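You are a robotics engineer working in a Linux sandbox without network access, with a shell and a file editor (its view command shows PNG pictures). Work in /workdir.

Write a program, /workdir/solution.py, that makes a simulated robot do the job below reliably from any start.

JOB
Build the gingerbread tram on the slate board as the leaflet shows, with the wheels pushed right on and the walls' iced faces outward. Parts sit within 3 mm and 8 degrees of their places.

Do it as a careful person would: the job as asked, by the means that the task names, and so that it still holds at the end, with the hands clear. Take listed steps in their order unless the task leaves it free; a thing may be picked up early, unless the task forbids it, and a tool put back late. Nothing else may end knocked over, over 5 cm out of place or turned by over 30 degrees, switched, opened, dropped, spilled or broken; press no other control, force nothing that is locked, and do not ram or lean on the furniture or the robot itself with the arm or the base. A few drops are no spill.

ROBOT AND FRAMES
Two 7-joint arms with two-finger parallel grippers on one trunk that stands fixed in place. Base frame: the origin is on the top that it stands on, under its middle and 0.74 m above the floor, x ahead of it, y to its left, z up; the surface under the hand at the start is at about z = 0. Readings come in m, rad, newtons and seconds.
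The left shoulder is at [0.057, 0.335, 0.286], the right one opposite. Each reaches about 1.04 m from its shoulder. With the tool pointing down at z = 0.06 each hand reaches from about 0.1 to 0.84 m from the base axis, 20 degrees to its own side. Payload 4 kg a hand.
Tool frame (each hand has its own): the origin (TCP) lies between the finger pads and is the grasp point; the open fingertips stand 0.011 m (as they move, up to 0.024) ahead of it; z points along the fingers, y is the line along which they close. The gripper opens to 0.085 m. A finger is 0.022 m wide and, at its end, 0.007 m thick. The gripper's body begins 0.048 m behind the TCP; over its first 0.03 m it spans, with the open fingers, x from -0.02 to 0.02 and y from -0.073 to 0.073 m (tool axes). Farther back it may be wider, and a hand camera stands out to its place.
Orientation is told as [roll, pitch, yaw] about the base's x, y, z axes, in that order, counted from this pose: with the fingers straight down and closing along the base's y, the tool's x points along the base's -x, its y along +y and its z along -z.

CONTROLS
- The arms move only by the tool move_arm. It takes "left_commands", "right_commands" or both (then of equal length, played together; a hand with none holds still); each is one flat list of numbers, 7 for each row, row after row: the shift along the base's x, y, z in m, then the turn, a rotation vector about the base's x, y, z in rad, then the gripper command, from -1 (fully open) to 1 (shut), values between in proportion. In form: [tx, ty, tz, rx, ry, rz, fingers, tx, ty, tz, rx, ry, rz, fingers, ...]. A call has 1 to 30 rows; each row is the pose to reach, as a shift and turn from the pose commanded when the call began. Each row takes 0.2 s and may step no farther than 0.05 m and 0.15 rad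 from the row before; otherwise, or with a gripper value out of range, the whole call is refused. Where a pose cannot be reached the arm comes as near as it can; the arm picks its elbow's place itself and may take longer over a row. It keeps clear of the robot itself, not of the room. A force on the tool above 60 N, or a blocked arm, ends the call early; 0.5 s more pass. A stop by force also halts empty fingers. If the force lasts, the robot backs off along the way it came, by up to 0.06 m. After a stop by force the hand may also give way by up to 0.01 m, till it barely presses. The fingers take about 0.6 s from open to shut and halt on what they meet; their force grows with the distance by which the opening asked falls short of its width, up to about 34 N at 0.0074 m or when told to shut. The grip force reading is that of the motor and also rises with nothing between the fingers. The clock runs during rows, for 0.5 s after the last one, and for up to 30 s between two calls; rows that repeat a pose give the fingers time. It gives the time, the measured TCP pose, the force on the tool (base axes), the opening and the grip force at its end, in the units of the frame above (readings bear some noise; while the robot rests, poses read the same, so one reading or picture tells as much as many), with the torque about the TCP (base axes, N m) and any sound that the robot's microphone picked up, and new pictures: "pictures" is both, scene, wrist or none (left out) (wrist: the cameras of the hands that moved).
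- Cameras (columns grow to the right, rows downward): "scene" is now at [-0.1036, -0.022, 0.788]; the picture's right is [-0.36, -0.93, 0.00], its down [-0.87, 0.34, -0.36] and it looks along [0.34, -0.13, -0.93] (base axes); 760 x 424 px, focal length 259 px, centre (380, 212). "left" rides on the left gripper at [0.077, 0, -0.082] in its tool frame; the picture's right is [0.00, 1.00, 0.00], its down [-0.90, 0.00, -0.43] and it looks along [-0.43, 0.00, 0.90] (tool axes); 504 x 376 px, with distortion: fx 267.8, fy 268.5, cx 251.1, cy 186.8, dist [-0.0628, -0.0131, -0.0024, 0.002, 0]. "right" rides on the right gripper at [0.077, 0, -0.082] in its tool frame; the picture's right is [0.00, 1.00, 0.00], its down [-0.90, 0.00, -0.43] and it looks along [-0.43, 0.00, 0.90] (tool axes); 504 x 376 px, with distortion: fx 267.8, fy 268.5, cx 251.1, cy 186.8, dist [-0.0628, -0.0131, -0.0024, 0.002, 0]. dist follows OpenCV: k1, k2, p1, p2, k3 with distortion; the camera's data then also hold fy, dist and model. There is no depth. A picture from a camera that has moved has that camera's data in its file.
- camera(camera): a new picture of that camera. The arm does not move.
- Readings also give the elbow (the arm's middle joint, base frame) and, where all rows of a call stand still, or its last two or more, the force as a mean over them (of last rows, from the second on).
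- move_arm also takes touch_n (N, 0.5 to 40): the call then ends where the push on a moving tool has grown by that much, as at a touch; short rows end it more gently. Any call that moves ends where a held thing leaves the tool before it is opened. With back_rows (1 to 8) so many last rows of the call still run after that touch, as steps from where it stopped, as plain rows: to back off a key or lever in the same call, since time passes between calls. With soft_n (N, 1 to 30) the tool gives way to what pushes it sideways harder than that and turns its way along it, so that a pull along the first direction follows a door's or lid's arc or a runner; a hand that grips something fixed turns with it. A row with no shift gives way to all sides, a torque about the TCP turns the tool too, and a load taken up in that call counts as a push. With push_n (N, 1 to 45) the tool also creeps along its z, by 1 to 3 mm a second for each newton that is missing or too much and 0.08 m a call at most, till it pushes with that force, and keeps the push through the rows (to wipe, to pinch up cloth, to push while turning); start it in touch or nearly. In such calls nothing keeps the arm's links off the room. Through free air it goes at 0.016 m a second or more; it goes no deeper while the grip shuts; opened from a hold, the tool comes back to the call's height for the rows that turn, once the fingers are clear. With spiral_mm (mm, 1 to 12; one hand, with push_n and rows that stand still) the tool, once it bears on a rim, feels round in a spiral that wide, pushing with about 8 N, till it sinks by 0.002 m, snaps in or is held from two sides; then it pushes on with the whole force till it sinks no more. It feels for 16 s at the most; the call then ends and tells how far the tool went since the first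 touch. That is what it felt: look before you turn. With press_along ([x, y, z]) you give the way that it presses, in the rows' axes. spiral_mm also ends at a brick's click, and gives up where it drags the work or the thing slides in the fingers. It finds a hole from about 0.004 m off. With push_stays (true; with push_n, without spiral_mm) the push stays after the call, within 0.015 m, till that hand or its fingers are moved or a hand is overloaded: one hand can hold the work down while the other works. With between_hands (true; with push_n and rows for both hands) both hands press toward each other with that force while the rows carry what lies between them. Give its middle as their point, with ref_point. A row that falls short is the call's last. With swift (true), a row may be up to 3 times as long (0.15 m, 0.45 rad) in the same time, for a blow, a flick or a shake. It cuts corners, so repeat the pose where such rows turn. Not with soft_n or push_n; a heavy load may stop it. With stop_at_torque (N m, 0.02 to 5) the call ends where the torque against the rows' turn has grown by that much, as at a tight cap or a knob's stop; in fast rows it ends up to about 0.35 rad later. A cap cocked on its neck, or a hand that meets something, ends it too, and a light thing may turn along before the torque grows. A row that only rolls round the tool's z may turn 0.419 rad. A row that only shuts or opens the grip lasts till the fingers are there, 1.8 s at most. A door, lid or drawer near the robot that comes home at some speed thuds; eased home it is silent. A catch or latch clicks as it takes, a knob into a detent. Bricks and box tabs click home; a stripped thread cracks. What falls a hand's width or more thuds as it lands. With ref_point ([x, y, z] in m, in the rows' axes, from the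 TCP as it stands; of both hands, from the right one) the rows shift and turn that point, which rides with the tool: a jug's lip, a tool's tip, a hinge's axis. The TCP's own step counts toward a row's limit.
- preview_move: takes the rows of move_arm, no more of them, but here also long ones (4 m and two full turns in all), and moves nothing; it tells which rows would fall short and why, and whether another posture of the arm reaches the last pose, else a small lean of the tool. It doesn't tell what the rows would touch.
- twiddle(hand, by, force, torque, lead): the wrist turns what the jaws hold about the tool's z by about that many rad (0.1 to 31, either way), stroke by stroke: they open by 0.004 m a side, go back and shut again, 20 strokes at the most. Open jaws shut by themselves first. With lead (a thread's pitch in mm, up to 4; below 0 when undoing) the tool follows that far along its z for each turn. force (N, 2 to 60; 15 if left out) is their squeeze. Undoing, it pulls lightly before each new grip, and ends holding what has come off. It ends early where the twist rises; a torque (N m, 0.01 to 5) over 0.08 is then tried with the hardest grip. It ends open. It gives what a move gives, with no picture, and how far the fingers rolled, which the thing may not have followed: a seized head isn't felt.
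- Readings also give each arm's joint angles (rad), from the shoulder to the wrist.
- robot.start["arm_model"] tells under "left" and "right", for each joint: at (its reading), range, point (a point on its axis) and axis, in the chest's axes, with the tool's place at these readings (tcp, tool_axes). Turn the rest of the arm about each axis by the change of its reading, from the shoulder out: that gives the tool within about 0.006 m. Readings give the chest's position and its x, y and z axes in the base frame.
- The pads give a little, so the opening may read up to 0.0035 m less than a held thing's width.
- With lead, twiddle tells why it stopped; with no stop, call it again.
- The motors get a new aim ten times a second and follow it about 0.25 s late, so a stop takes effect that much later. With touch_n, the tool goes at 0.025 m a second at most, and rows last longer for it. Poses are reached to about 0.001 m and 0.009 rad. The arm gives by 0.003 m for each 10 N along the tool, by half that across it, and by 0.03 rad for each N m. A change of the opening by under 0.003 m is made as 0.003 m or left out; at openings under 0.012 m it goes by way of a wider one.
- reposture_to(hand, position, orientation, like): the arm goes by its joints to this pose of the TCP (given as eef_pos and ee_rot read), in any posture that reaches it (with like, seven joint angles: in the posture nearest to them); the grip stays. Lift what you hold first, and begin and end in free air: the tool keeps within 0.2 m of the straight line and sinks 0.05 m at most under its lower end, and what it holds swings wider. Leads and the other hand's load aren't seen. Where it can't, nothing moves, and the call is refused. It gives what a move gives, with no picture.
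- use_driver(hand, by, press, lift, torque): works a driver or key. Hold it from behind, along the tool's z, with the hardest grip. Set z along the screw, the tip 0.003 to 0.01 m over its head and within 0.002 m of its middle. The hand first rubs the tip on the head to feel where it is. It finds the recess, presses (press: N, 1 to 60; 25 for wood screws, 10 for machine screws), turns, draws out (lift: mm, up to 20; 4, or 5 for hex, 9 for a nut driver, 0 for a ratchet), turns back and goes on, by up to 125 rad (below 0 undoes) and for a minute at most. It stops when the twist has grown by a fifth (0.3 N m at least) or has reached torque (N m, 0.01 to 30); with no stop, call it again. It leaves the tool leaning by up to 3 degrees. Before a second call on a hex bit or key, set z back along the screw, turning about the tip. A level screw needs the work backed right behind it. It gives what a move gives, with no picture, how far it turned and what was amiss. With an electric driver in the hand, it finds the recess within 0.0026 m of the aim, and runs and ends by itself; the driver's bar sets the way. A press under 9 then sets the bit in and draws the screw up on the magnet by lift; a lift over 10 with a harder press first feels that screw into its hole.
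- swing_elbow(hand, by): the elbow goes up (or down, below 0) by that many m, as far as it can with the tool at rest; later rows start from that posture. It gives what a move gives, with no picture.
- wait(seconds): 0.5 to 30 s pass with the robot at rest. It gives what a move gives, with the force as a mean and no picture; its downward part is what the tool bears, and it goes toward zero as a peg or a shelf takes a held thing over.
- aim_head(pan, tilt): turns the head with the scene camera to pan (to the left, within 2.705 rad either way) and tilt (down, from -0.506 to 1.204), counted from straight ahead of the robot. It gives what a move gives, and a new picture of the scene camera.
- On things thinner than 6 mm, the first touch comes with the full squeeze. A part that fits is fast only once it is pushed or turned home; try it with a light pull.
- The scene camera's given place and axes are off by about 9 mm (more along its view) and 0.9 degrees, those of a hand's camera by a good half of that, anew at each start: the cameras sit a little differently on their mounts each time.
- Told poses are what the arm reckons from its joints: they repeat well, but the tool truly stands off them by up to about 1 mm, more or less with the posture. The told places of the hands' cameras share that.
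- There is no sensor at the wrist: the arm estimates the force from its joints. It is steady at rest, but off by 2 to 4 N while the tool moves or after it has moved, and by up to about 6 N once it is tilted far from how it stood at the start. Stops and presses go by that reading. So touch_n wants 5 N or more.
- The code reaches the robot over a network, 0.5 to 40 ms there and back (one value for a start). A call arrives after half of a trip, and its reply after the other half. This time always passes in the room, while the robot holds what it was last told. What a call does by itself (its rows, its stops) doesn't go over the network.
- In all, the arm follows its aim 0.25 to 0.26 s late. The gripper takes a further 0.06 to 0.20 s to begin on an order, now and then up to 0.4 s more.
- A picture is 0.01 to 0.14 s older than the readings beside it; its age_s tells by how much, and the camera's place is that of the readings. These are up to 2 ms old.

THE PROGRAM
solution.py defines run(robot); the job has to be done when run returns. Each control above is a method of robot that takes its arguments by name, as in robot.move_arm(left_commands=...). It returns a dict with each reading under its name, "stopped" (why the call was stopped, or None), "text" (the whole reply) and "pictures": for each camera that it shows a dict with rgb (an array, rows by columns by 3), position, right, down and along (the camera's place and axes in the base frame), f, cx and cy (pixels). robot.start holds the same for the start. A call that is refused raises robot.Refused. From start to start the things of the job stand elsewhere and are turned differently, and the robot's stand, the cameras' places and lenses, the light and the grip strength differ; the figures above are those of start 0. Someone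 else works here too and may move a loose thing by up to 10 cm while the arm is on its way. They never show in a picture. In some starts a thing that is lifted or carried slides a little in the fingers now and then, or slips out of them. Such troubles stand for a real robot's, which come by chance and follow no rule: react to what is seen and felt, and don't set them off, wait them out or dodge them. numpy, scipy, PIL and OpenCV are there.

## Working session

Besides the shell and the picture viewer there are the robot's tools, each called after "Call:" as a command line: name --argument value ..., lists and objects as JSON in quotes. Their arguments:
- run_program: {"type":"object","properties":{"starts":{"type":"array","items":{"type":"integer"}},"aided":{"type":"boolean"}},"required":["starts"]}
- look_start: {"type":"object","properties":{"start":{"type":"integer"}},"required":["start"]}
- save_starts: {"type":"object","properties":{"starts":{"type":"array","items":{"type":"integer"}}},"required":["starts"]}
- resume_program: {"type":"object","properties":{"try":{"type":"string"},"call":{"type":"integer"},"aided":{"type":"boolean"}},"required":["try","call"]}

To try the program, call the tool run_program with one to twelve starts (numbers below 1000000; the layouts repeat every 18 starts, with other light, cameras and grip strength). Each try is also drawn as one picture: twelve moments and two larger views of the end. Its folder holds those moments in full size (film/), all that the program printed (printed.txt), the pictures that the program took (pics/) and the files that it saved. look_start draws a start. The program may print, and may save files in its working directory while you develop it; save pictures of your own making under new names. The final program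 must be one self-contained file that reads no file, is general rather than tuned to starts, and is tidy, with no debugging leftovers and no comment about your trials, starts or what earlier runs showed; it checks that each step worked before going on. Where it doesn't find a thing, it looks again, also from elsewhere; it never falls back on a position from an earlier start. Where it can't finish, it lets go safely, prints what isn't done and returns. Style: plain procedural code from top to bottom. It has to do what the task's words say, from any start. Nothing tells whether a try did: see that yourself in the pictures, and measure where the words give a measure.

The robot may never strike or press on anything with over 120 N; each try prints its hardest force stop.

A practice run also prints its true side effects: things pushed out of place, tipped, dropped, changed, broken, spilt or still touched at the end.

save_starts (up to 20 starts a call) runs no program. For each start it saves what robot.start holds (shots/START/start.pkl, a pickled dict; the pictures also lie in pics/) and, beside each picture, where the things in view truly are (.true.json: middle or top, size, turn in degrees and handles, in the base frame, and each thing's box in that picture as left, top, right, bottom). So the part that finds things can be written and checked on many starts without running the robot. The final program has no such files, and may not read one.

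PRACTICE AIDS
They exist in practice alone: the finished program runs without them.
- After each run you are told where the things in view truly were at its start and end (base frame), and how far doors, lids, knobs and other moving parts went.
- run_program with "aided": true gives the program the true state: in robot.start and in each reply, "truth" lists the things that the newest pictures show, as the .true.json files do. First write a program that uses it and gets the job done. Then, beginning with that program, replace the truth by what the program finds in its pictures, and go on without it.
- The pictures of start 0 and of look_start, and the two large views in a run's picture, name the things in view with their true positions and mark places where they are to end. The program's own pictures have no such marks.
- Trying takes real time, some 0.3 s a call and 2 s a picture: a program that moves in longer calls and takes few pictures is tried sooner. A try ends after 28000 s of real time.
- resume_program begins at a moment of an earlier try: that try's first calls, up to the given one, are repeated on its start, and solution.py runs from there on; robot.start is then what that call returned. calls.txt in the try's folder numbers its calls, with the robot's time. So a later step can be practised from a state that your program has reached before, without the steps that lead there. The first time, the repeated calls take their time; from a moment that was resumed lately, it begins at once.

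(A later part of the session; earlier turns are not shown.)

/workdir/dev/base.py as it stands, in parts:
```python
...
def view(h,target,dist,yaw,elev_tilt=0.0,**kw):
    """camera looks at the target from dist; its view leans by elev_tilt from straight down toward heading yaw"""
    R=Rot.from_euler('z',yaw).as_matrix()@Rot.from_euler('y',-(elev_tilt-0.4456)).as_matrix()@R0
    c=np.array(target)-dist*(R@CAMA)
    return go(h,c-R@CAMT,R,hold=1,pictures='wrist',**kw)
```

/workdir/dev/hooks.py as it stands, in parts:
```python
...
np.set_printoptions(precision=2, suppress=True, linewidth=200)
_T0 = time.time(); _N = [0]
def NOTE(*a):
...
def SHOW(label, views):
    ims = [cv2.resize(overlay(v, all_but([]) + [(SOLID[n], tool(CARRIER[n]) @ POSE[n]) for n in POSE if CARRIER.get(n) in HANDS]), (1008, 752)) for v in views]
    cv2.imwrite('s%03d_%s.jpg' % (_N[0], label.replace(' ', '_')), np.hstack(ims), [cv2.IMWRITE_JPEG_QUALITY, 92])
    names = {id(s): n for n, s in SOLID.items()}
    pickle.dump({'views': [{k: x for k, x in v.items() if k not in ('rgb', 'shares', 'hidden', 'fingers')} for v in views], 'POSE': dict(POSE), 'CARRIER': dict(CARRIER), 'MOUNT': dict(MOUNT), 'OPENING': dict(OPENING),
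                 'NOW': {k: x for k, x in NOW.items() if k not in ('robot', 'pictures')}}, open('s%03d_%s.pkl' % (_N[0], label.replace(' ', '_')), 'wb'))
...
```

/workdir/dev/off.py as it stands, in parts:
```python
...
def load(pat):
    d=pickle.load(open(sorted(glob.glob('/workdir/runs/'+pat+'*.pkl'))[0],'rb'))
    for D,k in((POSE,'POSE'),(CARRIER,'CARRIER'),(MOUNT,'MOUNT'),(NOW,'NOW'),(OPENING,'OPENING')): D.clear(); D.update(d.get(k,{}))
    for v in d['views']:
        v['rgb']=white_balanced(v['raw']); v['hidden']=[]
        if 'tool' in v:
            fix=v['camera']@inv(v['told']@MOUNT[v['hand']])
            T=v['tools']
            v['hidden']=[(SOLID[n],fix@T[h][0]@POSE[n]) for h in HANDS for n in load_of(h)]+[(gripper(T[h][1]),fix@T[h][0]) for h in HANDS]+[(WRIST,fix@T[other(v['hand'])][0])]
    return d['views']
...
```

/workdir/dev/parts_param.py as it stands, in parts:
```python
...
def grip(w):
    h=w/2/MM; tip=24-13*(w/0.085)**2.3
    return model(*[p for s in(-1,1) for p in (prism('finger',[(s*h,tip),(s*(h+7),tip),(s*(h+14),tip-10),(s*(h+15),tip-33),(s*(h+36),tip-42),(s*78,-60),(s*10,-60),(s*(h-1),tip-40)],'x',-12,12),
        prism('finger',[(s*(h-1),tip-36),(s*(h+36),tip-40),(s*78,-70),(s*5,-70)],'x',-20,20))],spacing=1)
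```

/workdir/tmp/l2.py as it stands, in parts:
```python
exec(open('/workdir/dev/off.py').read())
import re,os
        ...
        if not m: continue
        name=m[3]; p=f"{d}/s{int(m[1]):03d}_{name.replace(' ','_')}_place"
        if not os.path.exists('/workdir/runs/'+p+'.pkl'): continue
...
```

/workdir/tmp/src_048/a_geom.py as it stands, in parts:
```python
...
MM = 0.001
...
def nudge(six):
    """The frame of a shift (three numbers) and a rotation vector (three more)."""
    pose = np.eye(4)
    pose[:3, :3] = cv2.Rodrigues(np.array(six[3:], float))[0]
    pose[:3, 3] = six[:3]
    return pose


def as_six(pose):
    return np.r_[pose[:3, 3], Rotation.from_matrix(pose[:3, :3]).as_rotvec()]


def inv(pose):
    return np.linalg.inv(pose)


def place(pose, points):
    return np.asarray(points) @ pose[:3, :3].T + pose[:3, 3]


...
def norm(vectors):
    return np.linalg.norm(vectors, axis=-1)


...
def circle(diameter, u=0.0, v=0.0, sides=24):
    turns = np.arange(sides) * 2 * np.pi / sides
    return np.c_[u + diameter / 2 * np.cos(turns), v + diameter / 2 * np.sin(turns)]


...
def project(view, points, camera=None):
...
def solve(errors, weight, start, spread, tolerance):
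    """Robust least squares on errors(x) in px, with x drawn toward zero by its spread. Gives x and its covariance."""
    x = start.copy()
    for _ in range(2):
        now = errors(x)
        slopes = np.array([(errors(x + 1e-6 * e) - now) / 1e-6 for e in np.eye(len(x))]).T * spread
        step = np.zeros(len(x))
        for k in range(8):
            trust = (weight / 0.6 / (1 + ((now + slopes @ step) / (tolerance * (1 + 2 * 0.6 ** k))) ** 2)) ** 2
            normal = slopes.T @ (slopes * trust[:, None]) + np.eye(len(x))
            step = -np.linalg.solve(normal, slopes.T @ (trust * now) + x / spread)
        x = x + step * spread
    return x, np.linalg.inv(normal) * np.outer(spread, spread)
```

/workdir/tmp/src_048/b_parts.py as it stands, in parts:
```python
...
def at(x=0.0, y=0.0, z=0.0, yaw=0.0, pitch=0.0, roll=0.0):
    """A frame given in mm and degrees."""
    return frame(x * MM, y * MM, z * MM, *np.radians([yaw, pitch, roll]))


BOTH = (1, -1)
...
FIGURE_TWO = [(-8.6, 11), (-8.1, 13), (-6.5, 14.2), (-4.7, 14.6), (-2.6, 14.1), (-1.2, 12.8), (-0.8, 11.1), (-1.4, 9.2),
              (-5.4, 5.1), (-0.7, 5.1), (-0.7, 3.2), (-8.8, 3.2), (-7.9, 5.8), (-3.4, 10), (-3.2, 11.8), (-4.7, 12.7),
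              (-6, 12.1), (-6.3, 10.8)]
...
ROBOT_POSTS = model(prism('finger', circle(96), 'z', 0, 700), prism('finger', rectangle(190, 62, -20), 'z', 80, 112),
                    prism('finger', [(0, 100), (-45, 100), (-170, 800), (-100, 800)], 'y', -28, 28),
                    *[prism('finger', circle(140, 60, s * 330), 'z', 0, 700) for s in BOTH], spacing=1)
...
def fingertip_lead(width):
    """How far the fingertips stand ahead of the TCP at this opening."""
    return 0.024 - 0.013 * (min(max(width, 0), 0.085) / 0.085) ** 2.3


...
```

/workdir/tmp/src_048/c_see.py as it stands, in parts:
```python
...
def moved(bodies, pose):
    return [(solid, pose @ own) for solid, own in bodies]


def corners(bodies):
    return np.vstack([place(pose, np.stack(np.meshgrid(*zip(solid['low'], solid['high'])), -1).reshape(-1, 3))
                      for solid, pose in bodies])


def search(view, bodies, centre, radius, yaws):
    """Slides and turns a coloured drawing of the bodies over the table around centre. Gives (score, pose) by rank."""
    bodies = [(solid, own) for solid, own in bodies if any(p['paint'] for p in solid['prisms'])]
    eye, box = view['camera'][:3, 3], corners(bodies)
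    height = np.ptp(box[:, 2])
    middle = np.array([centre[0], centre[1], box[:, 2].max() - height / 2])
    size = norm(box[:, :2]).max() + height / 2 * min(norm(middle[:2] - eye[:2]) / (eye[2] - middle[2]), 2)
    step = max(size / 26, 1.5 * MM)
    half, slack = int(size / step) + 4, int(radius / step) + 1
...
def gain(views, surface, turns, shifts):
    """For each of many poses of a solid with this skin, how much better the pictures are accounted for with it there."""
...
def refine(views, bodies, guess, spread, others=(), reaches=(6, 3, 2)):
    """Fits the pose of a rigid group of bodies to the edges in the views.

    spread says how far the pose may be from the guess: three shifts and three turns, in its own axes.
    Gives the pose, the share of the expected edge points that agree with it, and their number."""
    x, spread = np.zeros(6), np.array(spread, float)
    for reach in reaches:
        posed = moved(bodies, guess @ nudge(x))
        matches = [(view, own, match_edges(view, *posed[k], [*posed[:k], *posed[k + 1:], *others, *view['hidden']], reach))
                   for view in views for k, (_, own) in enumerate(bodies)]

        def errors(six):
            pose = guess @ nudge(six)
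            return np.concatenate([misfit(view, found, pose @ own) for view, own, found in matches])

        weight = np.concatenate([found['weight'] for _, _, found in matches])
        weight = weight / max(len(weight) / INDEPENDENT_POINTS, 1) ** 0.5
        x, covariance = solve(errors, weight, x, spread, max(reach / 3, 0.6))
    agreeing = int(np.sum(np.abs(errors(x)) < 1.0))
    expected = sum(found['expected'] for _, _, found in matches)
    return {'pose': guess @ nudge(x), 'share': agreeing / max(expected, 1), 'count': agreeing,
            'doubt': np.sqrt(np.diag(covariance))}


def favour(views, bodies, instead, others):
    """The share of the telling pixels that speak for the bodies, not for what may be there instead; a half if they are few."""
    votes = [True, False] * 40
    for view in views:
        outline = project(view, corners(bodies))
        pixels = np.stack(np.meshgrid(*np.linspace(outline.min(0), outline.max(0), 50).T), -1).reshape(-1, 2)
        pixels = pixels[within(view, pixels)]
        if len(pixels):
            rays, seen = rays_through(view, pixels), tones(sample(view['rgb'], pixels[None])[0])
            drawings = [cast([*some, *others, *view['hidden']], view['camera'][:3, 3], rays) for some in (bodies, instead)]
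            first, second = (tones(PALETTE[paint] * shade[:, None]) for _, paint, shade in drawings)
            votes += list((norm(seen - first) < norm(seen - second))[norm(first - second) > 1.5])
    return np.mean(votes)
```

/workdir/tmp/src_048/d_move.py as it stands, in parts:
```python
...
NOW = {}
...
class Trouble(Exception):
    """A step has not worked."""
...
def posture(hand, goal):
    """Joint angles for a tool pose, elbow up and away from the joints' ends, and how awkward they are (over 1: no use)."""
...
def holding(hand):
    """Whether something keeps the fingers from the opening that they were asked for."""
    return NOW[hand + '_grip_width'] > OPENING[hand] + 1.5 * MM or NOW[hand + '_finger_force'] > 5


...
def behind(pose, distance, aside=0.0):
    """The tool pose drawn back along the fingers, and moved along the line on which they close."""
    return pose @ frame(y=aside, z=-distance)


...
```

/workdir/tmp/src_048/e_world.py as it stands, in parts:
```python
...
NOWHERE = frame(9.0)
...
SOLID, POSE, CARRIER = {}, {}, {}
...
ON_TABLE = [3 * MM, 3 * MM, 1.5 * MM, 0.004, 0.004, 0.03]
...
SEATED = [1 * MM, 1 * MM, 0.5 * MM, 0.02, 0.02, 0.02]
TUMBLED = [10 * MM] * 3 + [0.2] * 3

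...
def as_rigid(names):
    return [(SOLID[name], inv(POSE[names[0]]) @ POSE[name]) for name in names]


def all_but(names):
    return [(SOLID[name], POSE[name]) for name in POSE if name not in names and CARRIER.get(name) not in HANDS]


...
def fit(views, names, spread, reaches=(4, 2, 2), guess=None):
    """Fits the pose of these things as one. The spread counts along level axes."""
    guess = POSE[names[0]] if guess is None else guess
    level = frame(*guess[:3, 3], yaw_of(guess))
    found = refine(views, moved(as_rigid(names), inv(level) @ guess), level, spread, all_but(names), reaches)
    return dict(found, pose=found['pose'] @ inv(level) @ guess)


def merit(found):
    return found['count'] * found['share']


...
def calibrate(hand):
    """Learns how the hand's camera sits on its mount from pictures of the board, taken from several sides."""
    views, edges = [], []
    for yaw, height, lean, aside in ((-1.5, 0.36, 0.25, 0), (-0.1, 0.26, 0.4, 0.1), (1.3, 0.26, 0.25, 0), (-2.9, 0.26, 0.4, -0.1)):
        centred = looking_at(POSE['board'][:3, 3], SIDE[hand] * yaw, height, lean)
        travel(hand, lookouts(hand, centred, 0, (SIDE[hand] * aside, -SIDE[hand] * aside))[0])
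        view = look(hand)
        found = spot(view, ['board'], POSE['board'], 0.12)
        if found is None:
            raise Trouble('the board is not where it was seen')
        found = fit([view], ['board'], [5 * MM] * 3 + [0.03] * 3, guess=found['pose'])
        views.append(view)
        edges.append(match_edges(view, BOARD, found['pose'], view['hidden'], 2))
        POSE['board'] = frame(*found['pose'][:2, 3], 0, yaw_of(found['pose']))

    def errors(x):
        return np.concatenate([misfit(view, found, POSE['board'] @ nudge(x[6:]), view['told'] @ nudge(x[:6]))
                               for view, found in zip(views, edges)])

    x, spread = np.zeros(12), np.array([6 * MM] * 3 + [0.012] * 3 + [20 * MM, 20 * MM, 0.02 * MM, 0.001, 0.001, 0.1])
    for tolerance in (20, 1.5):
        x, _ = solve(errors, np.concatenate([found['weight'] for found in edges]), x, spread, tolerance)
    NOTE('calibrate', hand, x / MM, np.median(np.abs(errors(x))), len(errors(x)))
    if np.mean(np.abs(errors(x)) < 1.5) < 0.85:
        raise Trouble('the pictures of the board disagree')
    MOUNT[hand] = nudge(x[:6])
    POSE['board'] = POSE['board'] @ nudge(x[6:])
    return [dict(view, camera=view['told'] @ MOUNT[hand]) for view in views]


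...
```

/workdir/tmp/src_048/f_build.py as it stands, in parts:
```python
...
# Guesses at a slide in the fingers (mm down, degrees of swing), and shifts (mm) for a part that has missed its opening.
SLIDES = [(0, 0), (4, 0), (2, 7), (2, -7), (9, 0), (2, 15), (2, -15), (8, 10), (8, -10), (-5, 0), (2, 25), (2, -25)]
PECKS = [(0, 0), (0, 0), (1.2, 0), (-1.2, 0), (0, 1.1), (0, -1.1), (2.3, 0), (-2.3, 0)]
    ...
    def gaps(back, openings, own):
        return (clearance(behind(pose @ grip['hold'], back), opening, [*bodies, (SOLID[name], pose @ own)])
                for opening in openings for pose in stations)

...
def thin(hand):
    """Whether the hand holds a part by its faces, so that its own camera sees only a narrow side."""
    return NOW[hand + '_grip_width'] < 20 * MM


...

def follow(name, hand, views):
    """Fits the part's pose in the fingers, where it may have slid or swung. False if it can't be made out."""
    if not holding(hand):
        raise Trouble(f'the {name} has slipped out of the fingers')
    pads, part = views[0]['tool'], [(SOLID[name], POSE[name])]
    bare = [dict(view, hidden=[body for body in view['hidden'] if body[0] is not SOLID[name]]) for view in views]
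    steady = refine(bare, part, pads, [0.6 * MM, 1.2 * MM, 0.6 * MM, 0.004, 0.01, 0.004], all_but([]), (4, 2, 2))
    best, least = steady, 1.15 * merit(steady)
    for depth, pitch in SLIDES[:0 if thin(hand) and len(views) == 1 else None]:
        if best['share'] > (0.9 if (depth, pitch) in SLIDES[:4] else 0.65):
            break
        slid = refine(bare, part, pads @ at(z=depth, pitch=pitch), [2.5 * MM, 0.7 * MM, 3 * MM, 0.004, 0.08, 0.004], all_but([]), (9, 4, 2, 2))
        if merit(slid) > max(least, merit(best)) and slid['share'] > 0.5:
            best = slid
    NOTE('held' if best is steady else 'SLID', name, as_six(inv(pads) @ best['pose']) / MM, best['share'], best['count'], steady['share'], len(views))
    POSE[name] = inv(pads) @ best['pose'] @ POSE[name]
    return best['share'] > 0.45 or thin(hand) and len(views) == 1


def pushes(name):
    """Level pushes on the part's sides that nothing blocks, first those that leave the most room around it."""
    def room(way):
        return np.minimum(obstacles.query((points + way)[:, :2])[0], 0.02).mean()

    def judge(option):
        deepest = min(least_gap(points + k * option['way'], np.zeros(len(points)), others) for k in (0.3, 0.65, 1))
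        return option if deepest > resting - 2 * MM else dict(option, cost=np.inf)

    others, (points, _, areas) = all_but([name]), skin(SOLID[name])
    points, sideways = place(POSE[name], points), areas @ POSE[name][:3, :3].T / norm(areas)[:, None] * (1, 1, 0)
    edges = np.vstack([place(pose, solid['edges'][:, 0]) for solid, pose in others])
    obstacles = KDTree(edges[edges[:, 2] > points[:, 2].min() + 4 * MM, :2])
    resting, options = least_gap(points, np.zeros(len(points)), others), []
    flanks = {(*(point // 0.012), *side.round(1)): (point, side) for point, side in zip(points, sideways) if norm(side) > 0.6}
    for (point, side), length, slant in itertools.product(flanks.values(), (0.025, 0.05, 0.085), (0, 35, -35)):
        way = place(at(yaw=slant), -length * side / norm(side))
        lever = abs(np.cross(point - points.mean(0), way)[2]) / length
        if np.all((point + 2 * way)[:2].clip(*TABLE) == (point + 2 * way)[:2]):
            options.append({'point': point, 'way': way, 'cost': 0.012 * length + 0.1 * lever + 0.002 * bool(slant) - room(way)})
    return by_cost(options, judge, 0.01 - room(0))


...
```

```bash
cd /workdir && python - <<'E'
import re
p='src/f_build.py'; s=open(p).read()
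old=s[s.index("def follow(name, hand, views):"):s.index("def pushes(name):")]
new='''def follow(name, hand, views):
    """Fits the part's pose in the fingers, where it may have slid or swung between the pads. False if it can't be made out."""
    if not holding(hand):
        raise Trouble(f'the {name} has slipped out of the fingers')
    pads = behind(views[0]['tool'], 8 * MM - fingertip_lead(NOW[hand + '_grip_width']))
    part, others = [(SOLID[name], inv(pads) @ views[0]['tool'] @ POSE[name])], all_but([])
    bare = [dict(view, hidden=[body for body in view['hidden'] if body[0] is not SOLID[name]]) for view in views]
    best = steady = refine(bare, part, pads, PINCHED, others, (4, 2, 2))
    edge_on = thin(hand) and len(views) == 1
    for k, (depth, pitch) in enumerate([] if edge_on else SLIDES):
        if best['share'] > (0.9 if k < 4 else 0.65):
            break
        slid = refine(bare, part, pads @ at(z=depth, pitch=pitch), SLIDING, others, (9, 4, 2, 2))
        if (merit(slid) > max(1.15 * merit(steady), merit(best)) and slid['share'] > 0.5
                and favour(bare, moved(part, slid['pose']), moved(part, steady['pose']), others) > 0.5):
            best = slid
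    NOTE('held' if best is steady else 'SLID', name, as_six(inv(pads) @ best['pose']) / MM, best['share'], best['count'], steady['share'], len(views))
    POSE[name] = inv(views[0]['tool']) @ best['pose'] @ part[0][1]
    return edge_on or best['share'] > 0.45 or best['share'] > 0.3 and favour(bare, moved(part, best['pose']), [], others) > 0.7


'''
s=s.replace(old,new)
s=s.replace("SLIDES = [(0, 0), (4, 0), (2, 7), (2, -7), (9, 0), (2, 15), (2, -15), (8, 10), (8, -10), (-5, 0), (2, 25), (2, -25)]",
"SLIDES = [(0, 0), (4, 0), (2, 7), (2, -7), (9, 0), (2, 15), (2, -15), (8, 10), (8, -10), (-5, 0), (0, 25), (0, -25)]")
open(p,'w').write(s)
p='src/e_world.py'; s=open(p).read()
s=s.replace("TUMBLED = [10","PINCHED = [0.6 * MM, 1.2 * MM, 0.6 * MM, 0.004, 0.01, 0.004]\nSLIDING = [2.5 * MM, 0.7 * MM, 3 * MM, 0.004, 0.08, 0.004]\nTUMBLED = [10")
open(p,'w').write(s)
p='src/c_see.py'; s=open(p).read()
s=s.replace("outline = project(view, corners(bodies))\n        pixels = np.stack","outline = project(view, corners([*bodies, *instead]))\n        pixels = np.stack")
open(p,'w').write(s)
E
dev/build.sh dev/guard.py
cat > tmp/l3.py <<'E'
exec(open('/workdir/dev/off.py').read())
import re,os
OUT=[]
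def NOTE(*a): OUT.append(a)
for f in sorted(sum([glob.glob(f'/workdir/runs/{n}/log.txt') for n in sys.argv[1:]],[])):
    d=f.split('/')[-2]; L=open(f).read().split('\n')
    for i,l in enumerate(L):
        m=re.match(r"\[(\d+) .*?\] (SLID|held) (.*?) \[(.*)\] (\S+) (\d+) (\S+) (\d)",l)
        if not m or (m[2]=='held' and float(m[5])>0.6 and not re.match('sign|wheel',m[3])) or (m[2]=='held' and float(m[5])>0.8): continue
        name=m[3]; p=f"{d}/s{int(m[1]):03d}_{name.replace(' ','_')}_place"
        if not os.path.exists('/workdir/runs/'+p+'.pkl'): continue
        vs=load(p); delta=nudge(np.array(m[4].split(),float)*MM); after=POSE[name]; POSE[name]=before=inv(delta)@after
        ok=follow(name,CARRIER[name],vs); tip=[0,0,0 if 'wheel' in name else SOLID[name]['low'][2]]
        a,b=((place(P,tip)-place(before,tip))[[0,2]]/MM for P in (after,POSE[name]))
        o=OUT[-1]
        if norm(a-b)>0.8 or not ok or float(m[5])<0.45: print(d[:3],d[9:],m[1],name,m[2],a.round(1),int(float(m[4].split()[4])),m[5][:4],m[6],'->',o[0],b.round(1),int(o[2][4]),'%.2f'%o[3],o[4],'v',m[8],ok,flush=True)
E
(python tmp/l3.py '048_start1[12]*' > tmp/o1.txt & python tmp/l3.py '048_start13*' 046_start112 046_start121 '045_start10[04]' > tmp/o2.txt; wait); cat tmp/o1.txt tmp/o2.txt
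```

```text
unused: []
1892 solution.py
048 114 408 side wall 2 SLID [3.8 2.3] 33 0.62 106 -> SLID [2.9 1.8] 43 0.60 105 v 2 True
048 114 481 sign 1 SLID [-8.1  2.9] -279 0.79 38 -> held [ 0.1 -0.1] 0 0.58 41 v 1 True
048 114 487 sign 1 SLID [ 8.5 -2.8] 300 0.88 46 -> SLID [ 7.6 -1.6] 305 0.87 46 v 1 True
048 122 389 side wall 1 SLID [1.6 1.1] 6 0.53 94 -> held [-0.1  0.1] 5 0.50 84 v 2 True
048 124 411 side wall 2 SLID [-1.4 -4.7] 13 0.77 157 -> held [-1.3 -0.9] 8 0.50 108 v 2 True
048 124 552 sign 2 SLID [-1.4 -0.1] -90 0.80 89 -> SLID [-0.7 -1. ] -88 0.80 91 v 1 True
048 124 556 sign 2 SLID [-2.1 -1.3] -130 0.75 81 -> SLID [-0.1  0.1] 19 0.79 68 v 1 True
048 124 639 sign 2 held [-0.   0.1] 0 0.36 21 -> held [-0.   0.1] 0 0.36 21 v 2 True
048 124 652 sign 2 held [-0.3  0.2] -1 0.34 21 -> held [-0.3  0.1] 0 0.34 21 v 2 True
048 124 728 sign 2 held [-0.  -0.1] 0 0.39 22 -> held [-0.  -0.1] 0 0.39 22 v 2 True
048 127 488 pantograph SLID [-3.5 -1.5] -96 0.64 25 -> SLID [ 1.  -0.8] 25 0.68 25 v 2 True
048 127 501 pantograph SLID [ 3.7 -0.7] 79 0.80 25 -> held [ 0.1 -0.3] -2 0.65 22 v 2 True
045 100 333 side wall 1 SLID [-0.8  1.1] -20 0.76 142 -> held [ 0.1 -0.1] 0 0.71 131 v 2 True
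045 100 465 sign 2 SLID [ -0.3 -10.1] -36 0.73 79 -> SLID [-0.9 -8.4] 5 0.81 64 v 1 True
045 100 482 sign 2 SLID [-0.4  1.9] 5 0.81 45 -> held [0.4 0.3] -1 0.77 37 v 1 True
045 104 85 wheel 1 SLID [-3.1  2.3] -206 0.93 15 -> SLID [-1.   0.2] -152 0.82 14 v 1 True
045 104 90 wheel 1 SLID [-1.9  1.7] -80 0.86 19 -> SLID [ 0.3 -0.8] -64 0.94 17 v 1 True
046 112 502 sign 1 SLID [ 1.4 -1.8] 19 0.65 96 -> held [ 0.1 -0.3] 4 0.63 87 v 1 True
046 112 534 sign 2 held [-1.2 -0.9] 0 0.11 17 -> held [-0.8 -0.6] 2 0.16 24 v 1 False
046 112 536 sign 2 held [-0.2 -0.2] 0 0.11 17 -> held [-0.2 -0.2] 1 0.12 18 v 1 False
046 112 627 sign 2 SLID [0.9 0.2] 111 0.87 109 -> held [-0.1 -0. ] 0 0.82 98 v 1 True
046 112 629 sign 2 SLID [ 0.6 -0.5] 104 0.94 127 -> held [-0.5 -0.3] 0 0.89 108 v 1 True
046 121 461 roof SLID [0.5 2. ] 47 0.68 504 -> held [0.1 0. ] 0 0.62 450 v 2 True
046 121 521 roof SLID [-0.7  4.6] -11 0.66 435 -> held [-0.6  0.4] -23 0.62 397 v 2 True
046 121 611 pantograph SLID [2.2 1. ] 9 0.65 27 -> held [ 0.4 -0.3] -1 0.68 23 v 2 True
046 121 621 pantograph SLID [1.3 1.6] -11 0.68 31 -> held [ 0.3 -0.1] 0 0.69 25 v 2 True
046 121 632 pantograph SLID [-0.4 -0.6] 3 0.69 23 -> SLID [-3.2  1.5] -108 0.72 31 v 2 True
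048 130 387 side wall 2 SLID [ 2.3 -3.3] 39 0.87 245 -> held [ 1.9 -2.3] 29 0.73 194 v 2 True
```

```bash
cd /workdir && grep -hE "left the tool|slipped out" runs/04[3-8]_*/printed.txt | sed -E 's/Trouble with the ([a-z ]+)( [0-9])?: (stopped in row [0-9]+|stopped|the).*/\1 | \3/' | sort | uniq -c; cat dev/x7.py
```

```text
      1 end wall | stopped
      1 floor | stopped
      1 floor | stopped in row 6
      1 roof | stopped
      1 roof | stopped in row 6
      2 side wall | stopped
      1 side wall | stopped in row 4
      2 side wall | stopped in row 8
      1 side wall | the
      1 wheel | stopped in row 6

# ---- drop harness: opens the fingers at a random point of some carries
ATTEMPTS = 7
CHANCE = {'wheel': 0.2, 'floor': 0.4, 'end wall': 0.3, 'side wall': 0.3, 'roof': 0.5, 'sign': 0.4, 'pantograph': 0.7}
_H = {'plan': {}, 'truth': {}}
_call7 = call
def call(control, **k):
    hand = k.get('hand') or ('left' if 'left_commands' in k else 'right')
    load = load_of(hand) if control in ('move_arm', 'reposture_to') else []
    if load and _H['plan'].get(load[0]):
        _H['plan'][load[0]] -= 1
        if _H['plan'][load[0]] == 0:
            u = _H['rng'].uniform(0.15, 1)
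            if control == 'move_arm':
                rows = np.reshape(k[hand + '_commands'], (-1, 7)); rows = rows[:max(1, int(round(u * len(rows))))]
                _call7(control, **{hand + '_commands': rows.ravel().tolist()})
            else:
                p = np.array(k['position']) * u + tool(hand)[:3, 3] * (1 - u)
                try: _call7(control, **dict(k, position=p.tolist()))
                except Refusal: pass
            for w in (min(NOW[hand + '_grip_width'] + 7 * MM, .085), OPENING[hand]):
                _call7('move_arm', **{hand + '_commands': [0, 0, 0, 0, 0, 0, float(1 - 2 * w / FULLY_OPEN)] * 3})
            NOTE('DROP', load[0], control, tool(hand)[:3, 3] / MM, 'board', place(inv(POSE['board']), tool(hand)[:3, 3]) / MM)
            AIM[hand] = tool(hand); NOW['stopped'] = 'the held thing left the tool (harness)'
            return NOW['stopped']
    return _call7(control, **k)
_run7 = run
def run(robot):
    _H['rng'] = rng = np.random.default_rng(int(robot.start['pictures']['scene']['rgb'].sum()))
    for name, _, _ in STEPS:
        n = int(rng.choice([1, 2, 2, 3, 3, 3, 4, 4, 5, 5, 6, 6]))
        if rng.random() < CHANCE[kind(name)]: _H['plan'][name] = n
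    _run7(robot)
_push7 = push
def push(hand, home, out, distance, force):
    name = load_of(hand)[0]
    if distance < 0 and _H['rng'].random() < SHORT:
        NOTE('DROP short', name)
        _push7(hand, home, out, min(5 * MM, (tool(hand) - home)[:3, 3] @ out), force)
        return 0
    return _push7(hand, home, out, distance, force)
SHORT = 0.3
```

```bash
cd /workdir && cat > dev/final.sh <<'E'
#!/bin/bash
# dev/final.sh OUT : the final program = src without the NOTE/SHOW lines
cd /workdir; cat src/[a-z]_*.py | grep -vE '^\s*(NOTE|SHOW)\(' > "$1"; python -c "import ast,sys; ast.parse(open('$1').read())" && python dev/names.py "$1" && wc -l "$1"
E
chmod +x dev/final.sh; dev/final.sh tmp/final.py; python -m pyflakes tmp/final.py 2>&1 | head; awk '{print length($0)}' tmp/final.py | awk '{h[int($1/10)*10]++} END{for(k in h) print k, h[k]}' | sort -n | tail -6; awk 'length($0)>130{print FILENAME": "FNR": "$0}' tmp/final.py | cut -c1-190; cat dev/names.py
```

```text
unused: ['as_six']
1797 tmp/final.py
python3.13: No module named pyflakes
80 101
90 88
100 87
110 84
120 58
130 8
tmp/final.py: 330: ROUTE_NUMBER = [('icing', FIGURE_TWO, 7.55), ('icing', circle(7.2, 4.2, 11.2, 14), 7.55), ('icing', circle(7.7, 4.2, 6.35, 14), 7.55),
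tmp/final.py: 459:         score = np.exp(sum(np.log(0.05 + cv2.matchTemplate(np.ascontiguousarray(share, np.float32), mask / mask.sum(), cv2.TM_CCORR))
tmp/final.py: 1048:         return dict(found, gain=gain(views, surface, found['pose'][None, :3, :3], found['pose'][None, :3, 3])[0] * found['share'] ** 0.5)
tmp/final.py: 1078:     for yaw, height, lean, aside in ((-1.5, 0.36, 0.25, 0), (-0.1, 0.26, 0.4, 0.1), (1.3, 0.26, 0.25, 0), (-2.9, 0.26, 0.4, -0.1)):
tmp/final.py: 1146:              'holds': [((0, 0, 13), 'y', 30, 6, 2), *[((s * 45, 0, 3), 'y', 56, 8, 3) for s in BOTH], ((0, 22, 3), 'z', 6, 6, 3)]},
tmp/final.py: 1216:     cost = grip['cost'] + 0.6 * (back / grip['depth']) ** 2 + 100 * max(0.004 - min(gaps(back + 0.004, [grip['opening']], NOWHERE)), 0)
tmp/final.py: 1347:         return dict(option, cost=option['cost'] + sum(posture(hand, behind(pose, back))[1] for hand, pose in poses for back in (0, 0.12)))
tmp/final.py: 1683:     taken = KDTree(np.vstack([place(own, solid['edges'][:, 0]) for solid, own in [*all_but([]), (ROBOT_POSTS, np.eye(4))]])[:, :2])
import dis,sys,builtins,types
src=open(sys.argv[1]).read(); g={}; code=compile(src,'s','exec'); exec(code,g); used=set()
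def walk(c):
    for i in dis.get_instructions(c):
        if i.opname in('LOAD_GLOBAL','LOAD_NAME'):
            used.add(i.argval)
            if i.argval not in g and not hasattr(builtins,i.argval): print('UNDEFINED',i.argval,'in',c.co_name)
    for k in c.co_consts:
        if isinstance(k,types.CodeType): walk(k)
walk(code)
print('unused:',[n for n in g if n not in used and not n.startswith('__') and n not in('run','restore')])
```

```bash
cd /workdir && grep -n "doubt\|covariance" src/*.py | cut -c1-140; python - <<'E'
def sub(p, a, b):
    s=open(p).read(); assert s.count(a)==1, (p, a, s.count(a)); open(p,'w').write(s.replace(a,b))
sub('src/a_geom.py', '''def as_six(pose):
    return np.r_[pose[:3, 3], Rotation.from_matrix(pose[:3, :3]).as_rotvec()]


''', '')
sub('dev/hooks.py', "_T0 = time.time()", "def as_six(pose): return np.r_[pose[:3, 3], Rotation.from_matrix(pose[:3, :3]).as_rotvec()]\n_T0 = time.time()")
sub('src/a_geom.py', '''with x drawn toward zero by its spread. Gives x and its covariance."""''', '''with x drawn toward zero by its spread."""''')
sub('src/a_geom.py', "    return x, np.linalg.inv(normal) * np.outer(spread, spread)\n", "    return x\n")
sub('src/c_see.py', "x, covariance = solve(", "x = solve(")
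sub('src/c_see.py', '''agreeing / max(expected, 1), 'count': agreeing,
            'doubt': np.sqrt(np.diag(covariance))}''', "agreeing / max(expected, 1), 'count': agreeing}")
sub('src/e_world.py', "x, _ = solve(", "x = solve(")
sub('src/b_parts.py', '''ROUTE_NUMBER = [('icing', FIGURE_TWO, 7.55), ('icing', circle(7.2, 4.2, 11.2, 14), 7.55), ('icing', circle(7.7, 4.2, 6.35, 14), 7.55),
                ('red',''', '''ROUTE_NUMBER = [('icing', FIGURE_TWO, 7.55),
                ('icing', circle(7.2, 4.2, 11.2, 14), 7.55), ('icing', circle(7.7, 4.2, 6.35, 14), 7.55),
                ('red',''')
sub('src/c_see.py', '''        score = np.exp(sum(np.log(0.05 + cv2.matchTemplate(np.ascontiguousarray(share, np.float32), mask / mask.sum(), cv2.TM_CCORR))
                           * mask.sum() ** 0.3 for share, mask in terms) / sum(mask.sum() ** 0.3 for _, mask in terms))
''', '''        means = [cv2.matchTemplate(np.ascontiguousarray(share, np.float32), mask / mask.sum(), cv2.TM_CCORR)
                 for share, mask in terms]
        score = np.exp(np.average(np.log(0.05 + np.array(means)), 0, [mask.sum() ** 0.3 for _, mask in terms]))
''')
sub('src/e_world.py', '''        return dict(found, gain=gain(views, surface, found['pose'][None, :3, :3], found['pose'][None, :3, 3])[0] * found['share'] ** 0.5)
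''', '''        pose = found['pose'][None]
        return dict(found, gain=gain(views, surface, pose[:, :3, :3], pose[:, :3, 3])[0] * found['share'] ** 0.5)
''')
sub('src/e_world.py', '''    for yaw, height, lean, aside in ((-1.5, 0.36, 0.25, 0), (-0.1, 0.26, 0.4, 0.1), (1.3, 0.26, 0.25, 0), (-2.9, 0.26, 0.4, -0.1)):
''', '''    for yaw, height, lean, aside in ((-1.5, 0.36, 0.25, 0), (-0.1, 0.26, 0.4, 0.1),
                                     (1.3, 0.26, 0.25, 0), (-2.9, 0.26, 0.4, -0.1)):
''')
sub('src/f_build.py', '''*[((s * 45, 0, 3), 'y', 56, 8, 3) for s in BOTH], ((0, 22, 3), 'z', 6, 6, 3)]},''', '''*[((s * 45, 0, 3), 'y', 56, 8, 3) for s in BOTH],
                       ((0, 22, 3), 'z', 6, 6, 3)]},''')
sub('src/f_build.py', '''    cost = grip['cost'] + 0.6 * (back / grip['depth']) ** 2 + 100 * max(0.004 - min(gaps(back + 0.004, [grip['opening']], NOWHERE)), 0)
''', '''    room = min(gaps(back + 4 * MM, [grip['opening']], NOWHERE))
    cost = grip['cost'] + 0.6 * (back / grip['depth']) ** 2 + 100 * max(4 * MM - room, 0)
''')
sub('src/f_build.py', '''        return dict(option, cost=option['cost'] + sum(posture(hand, behind(pose, back))[1] for hand, pose in poses for back in (0, 0.12)))
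''', '''        strain = sum(posture(hand, behind(pose, back))[1] for hand, pose in poses for back in (0, 0.12))
        return dict(option, cost=option['cost'] + strain)
''')
sub('src/f_build.py', '''    taken = KDTree(np.vstack([place(own, solid['edges'][:, 0]) for solid, own in [*all_but([]), (ROBOT_POSTS, np.eye(4))]])[:, :2])
''', '''    taken = KDTree(edge_points([*all_but([]), (ROBOT_POSTS, np.eye(4))])[:, :2])
''')
sub('src/f_build.py', '''    edges = np.vstack([place(pose, solid['edges'][:, 0]) for solid, pose in others])
''', '''    edges = edge_points(others)
''')
sub('src/c_see.py', '''def search(view, bodies, centre, radius, yaws):''', '''def edge_points(bodies):
    return np.vstack([place(pose, solid['edges'][:, 0]) for solid, pose in bodies])


def search(view, bodies, centre, radius, yaws):''')
sub('dev/x7.py', "SHORT = 0.3", "SHORT = 0.1")
E
dev/final.sh tmp/final.py; dev/build.sh dev/guard.py dev/x7.py; python - <<'E'
exec(open('/workdir/dev/off.py').read())
vs=load('048_start125/s*_survey'); v=vs[0]
for n in ('sign 1','roof'):
    P=POSE[n]; r=search(dict(v,hidden=[]),as_rigid([n]),P[:2,3],0.08,np.radians(range(0,180,12)))[:2]; print(n,P[:2,3],[(float(s),p[:2,3]) for s,p in r], fit(vs[1:],[n],ON_TABLE)['share'])
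E
```

```text
src/a_geom.py:269:    """Robust least squares on errors(x) in px, with x drawn toward zero by its spread. Gives x and its covariance."""
src/c_see.py:204:        x, covariance = solve(errors, weight, x, spread, max(reach / 3, 0.6))
src/c_see.py:208:            'doubt': np.sqrt(np.diag(covariance))}
unused: []
1803 tmp/final.py
unused: []
1941 solution.py
sign 1 [ 0.54 -0.12] [(0.6437334418296814, array([ 0.54, -0.12])), (0.6435208916664124, array([ 0.54, -0.12]))] 0.8496732026143791
roof [ 0.37 -0.22] [(0.6172299385070801, array([ 0.37, -0.22])), (0.5720535516738892, array([ 0.38, -0.22]))] 0.9321428571428572
```

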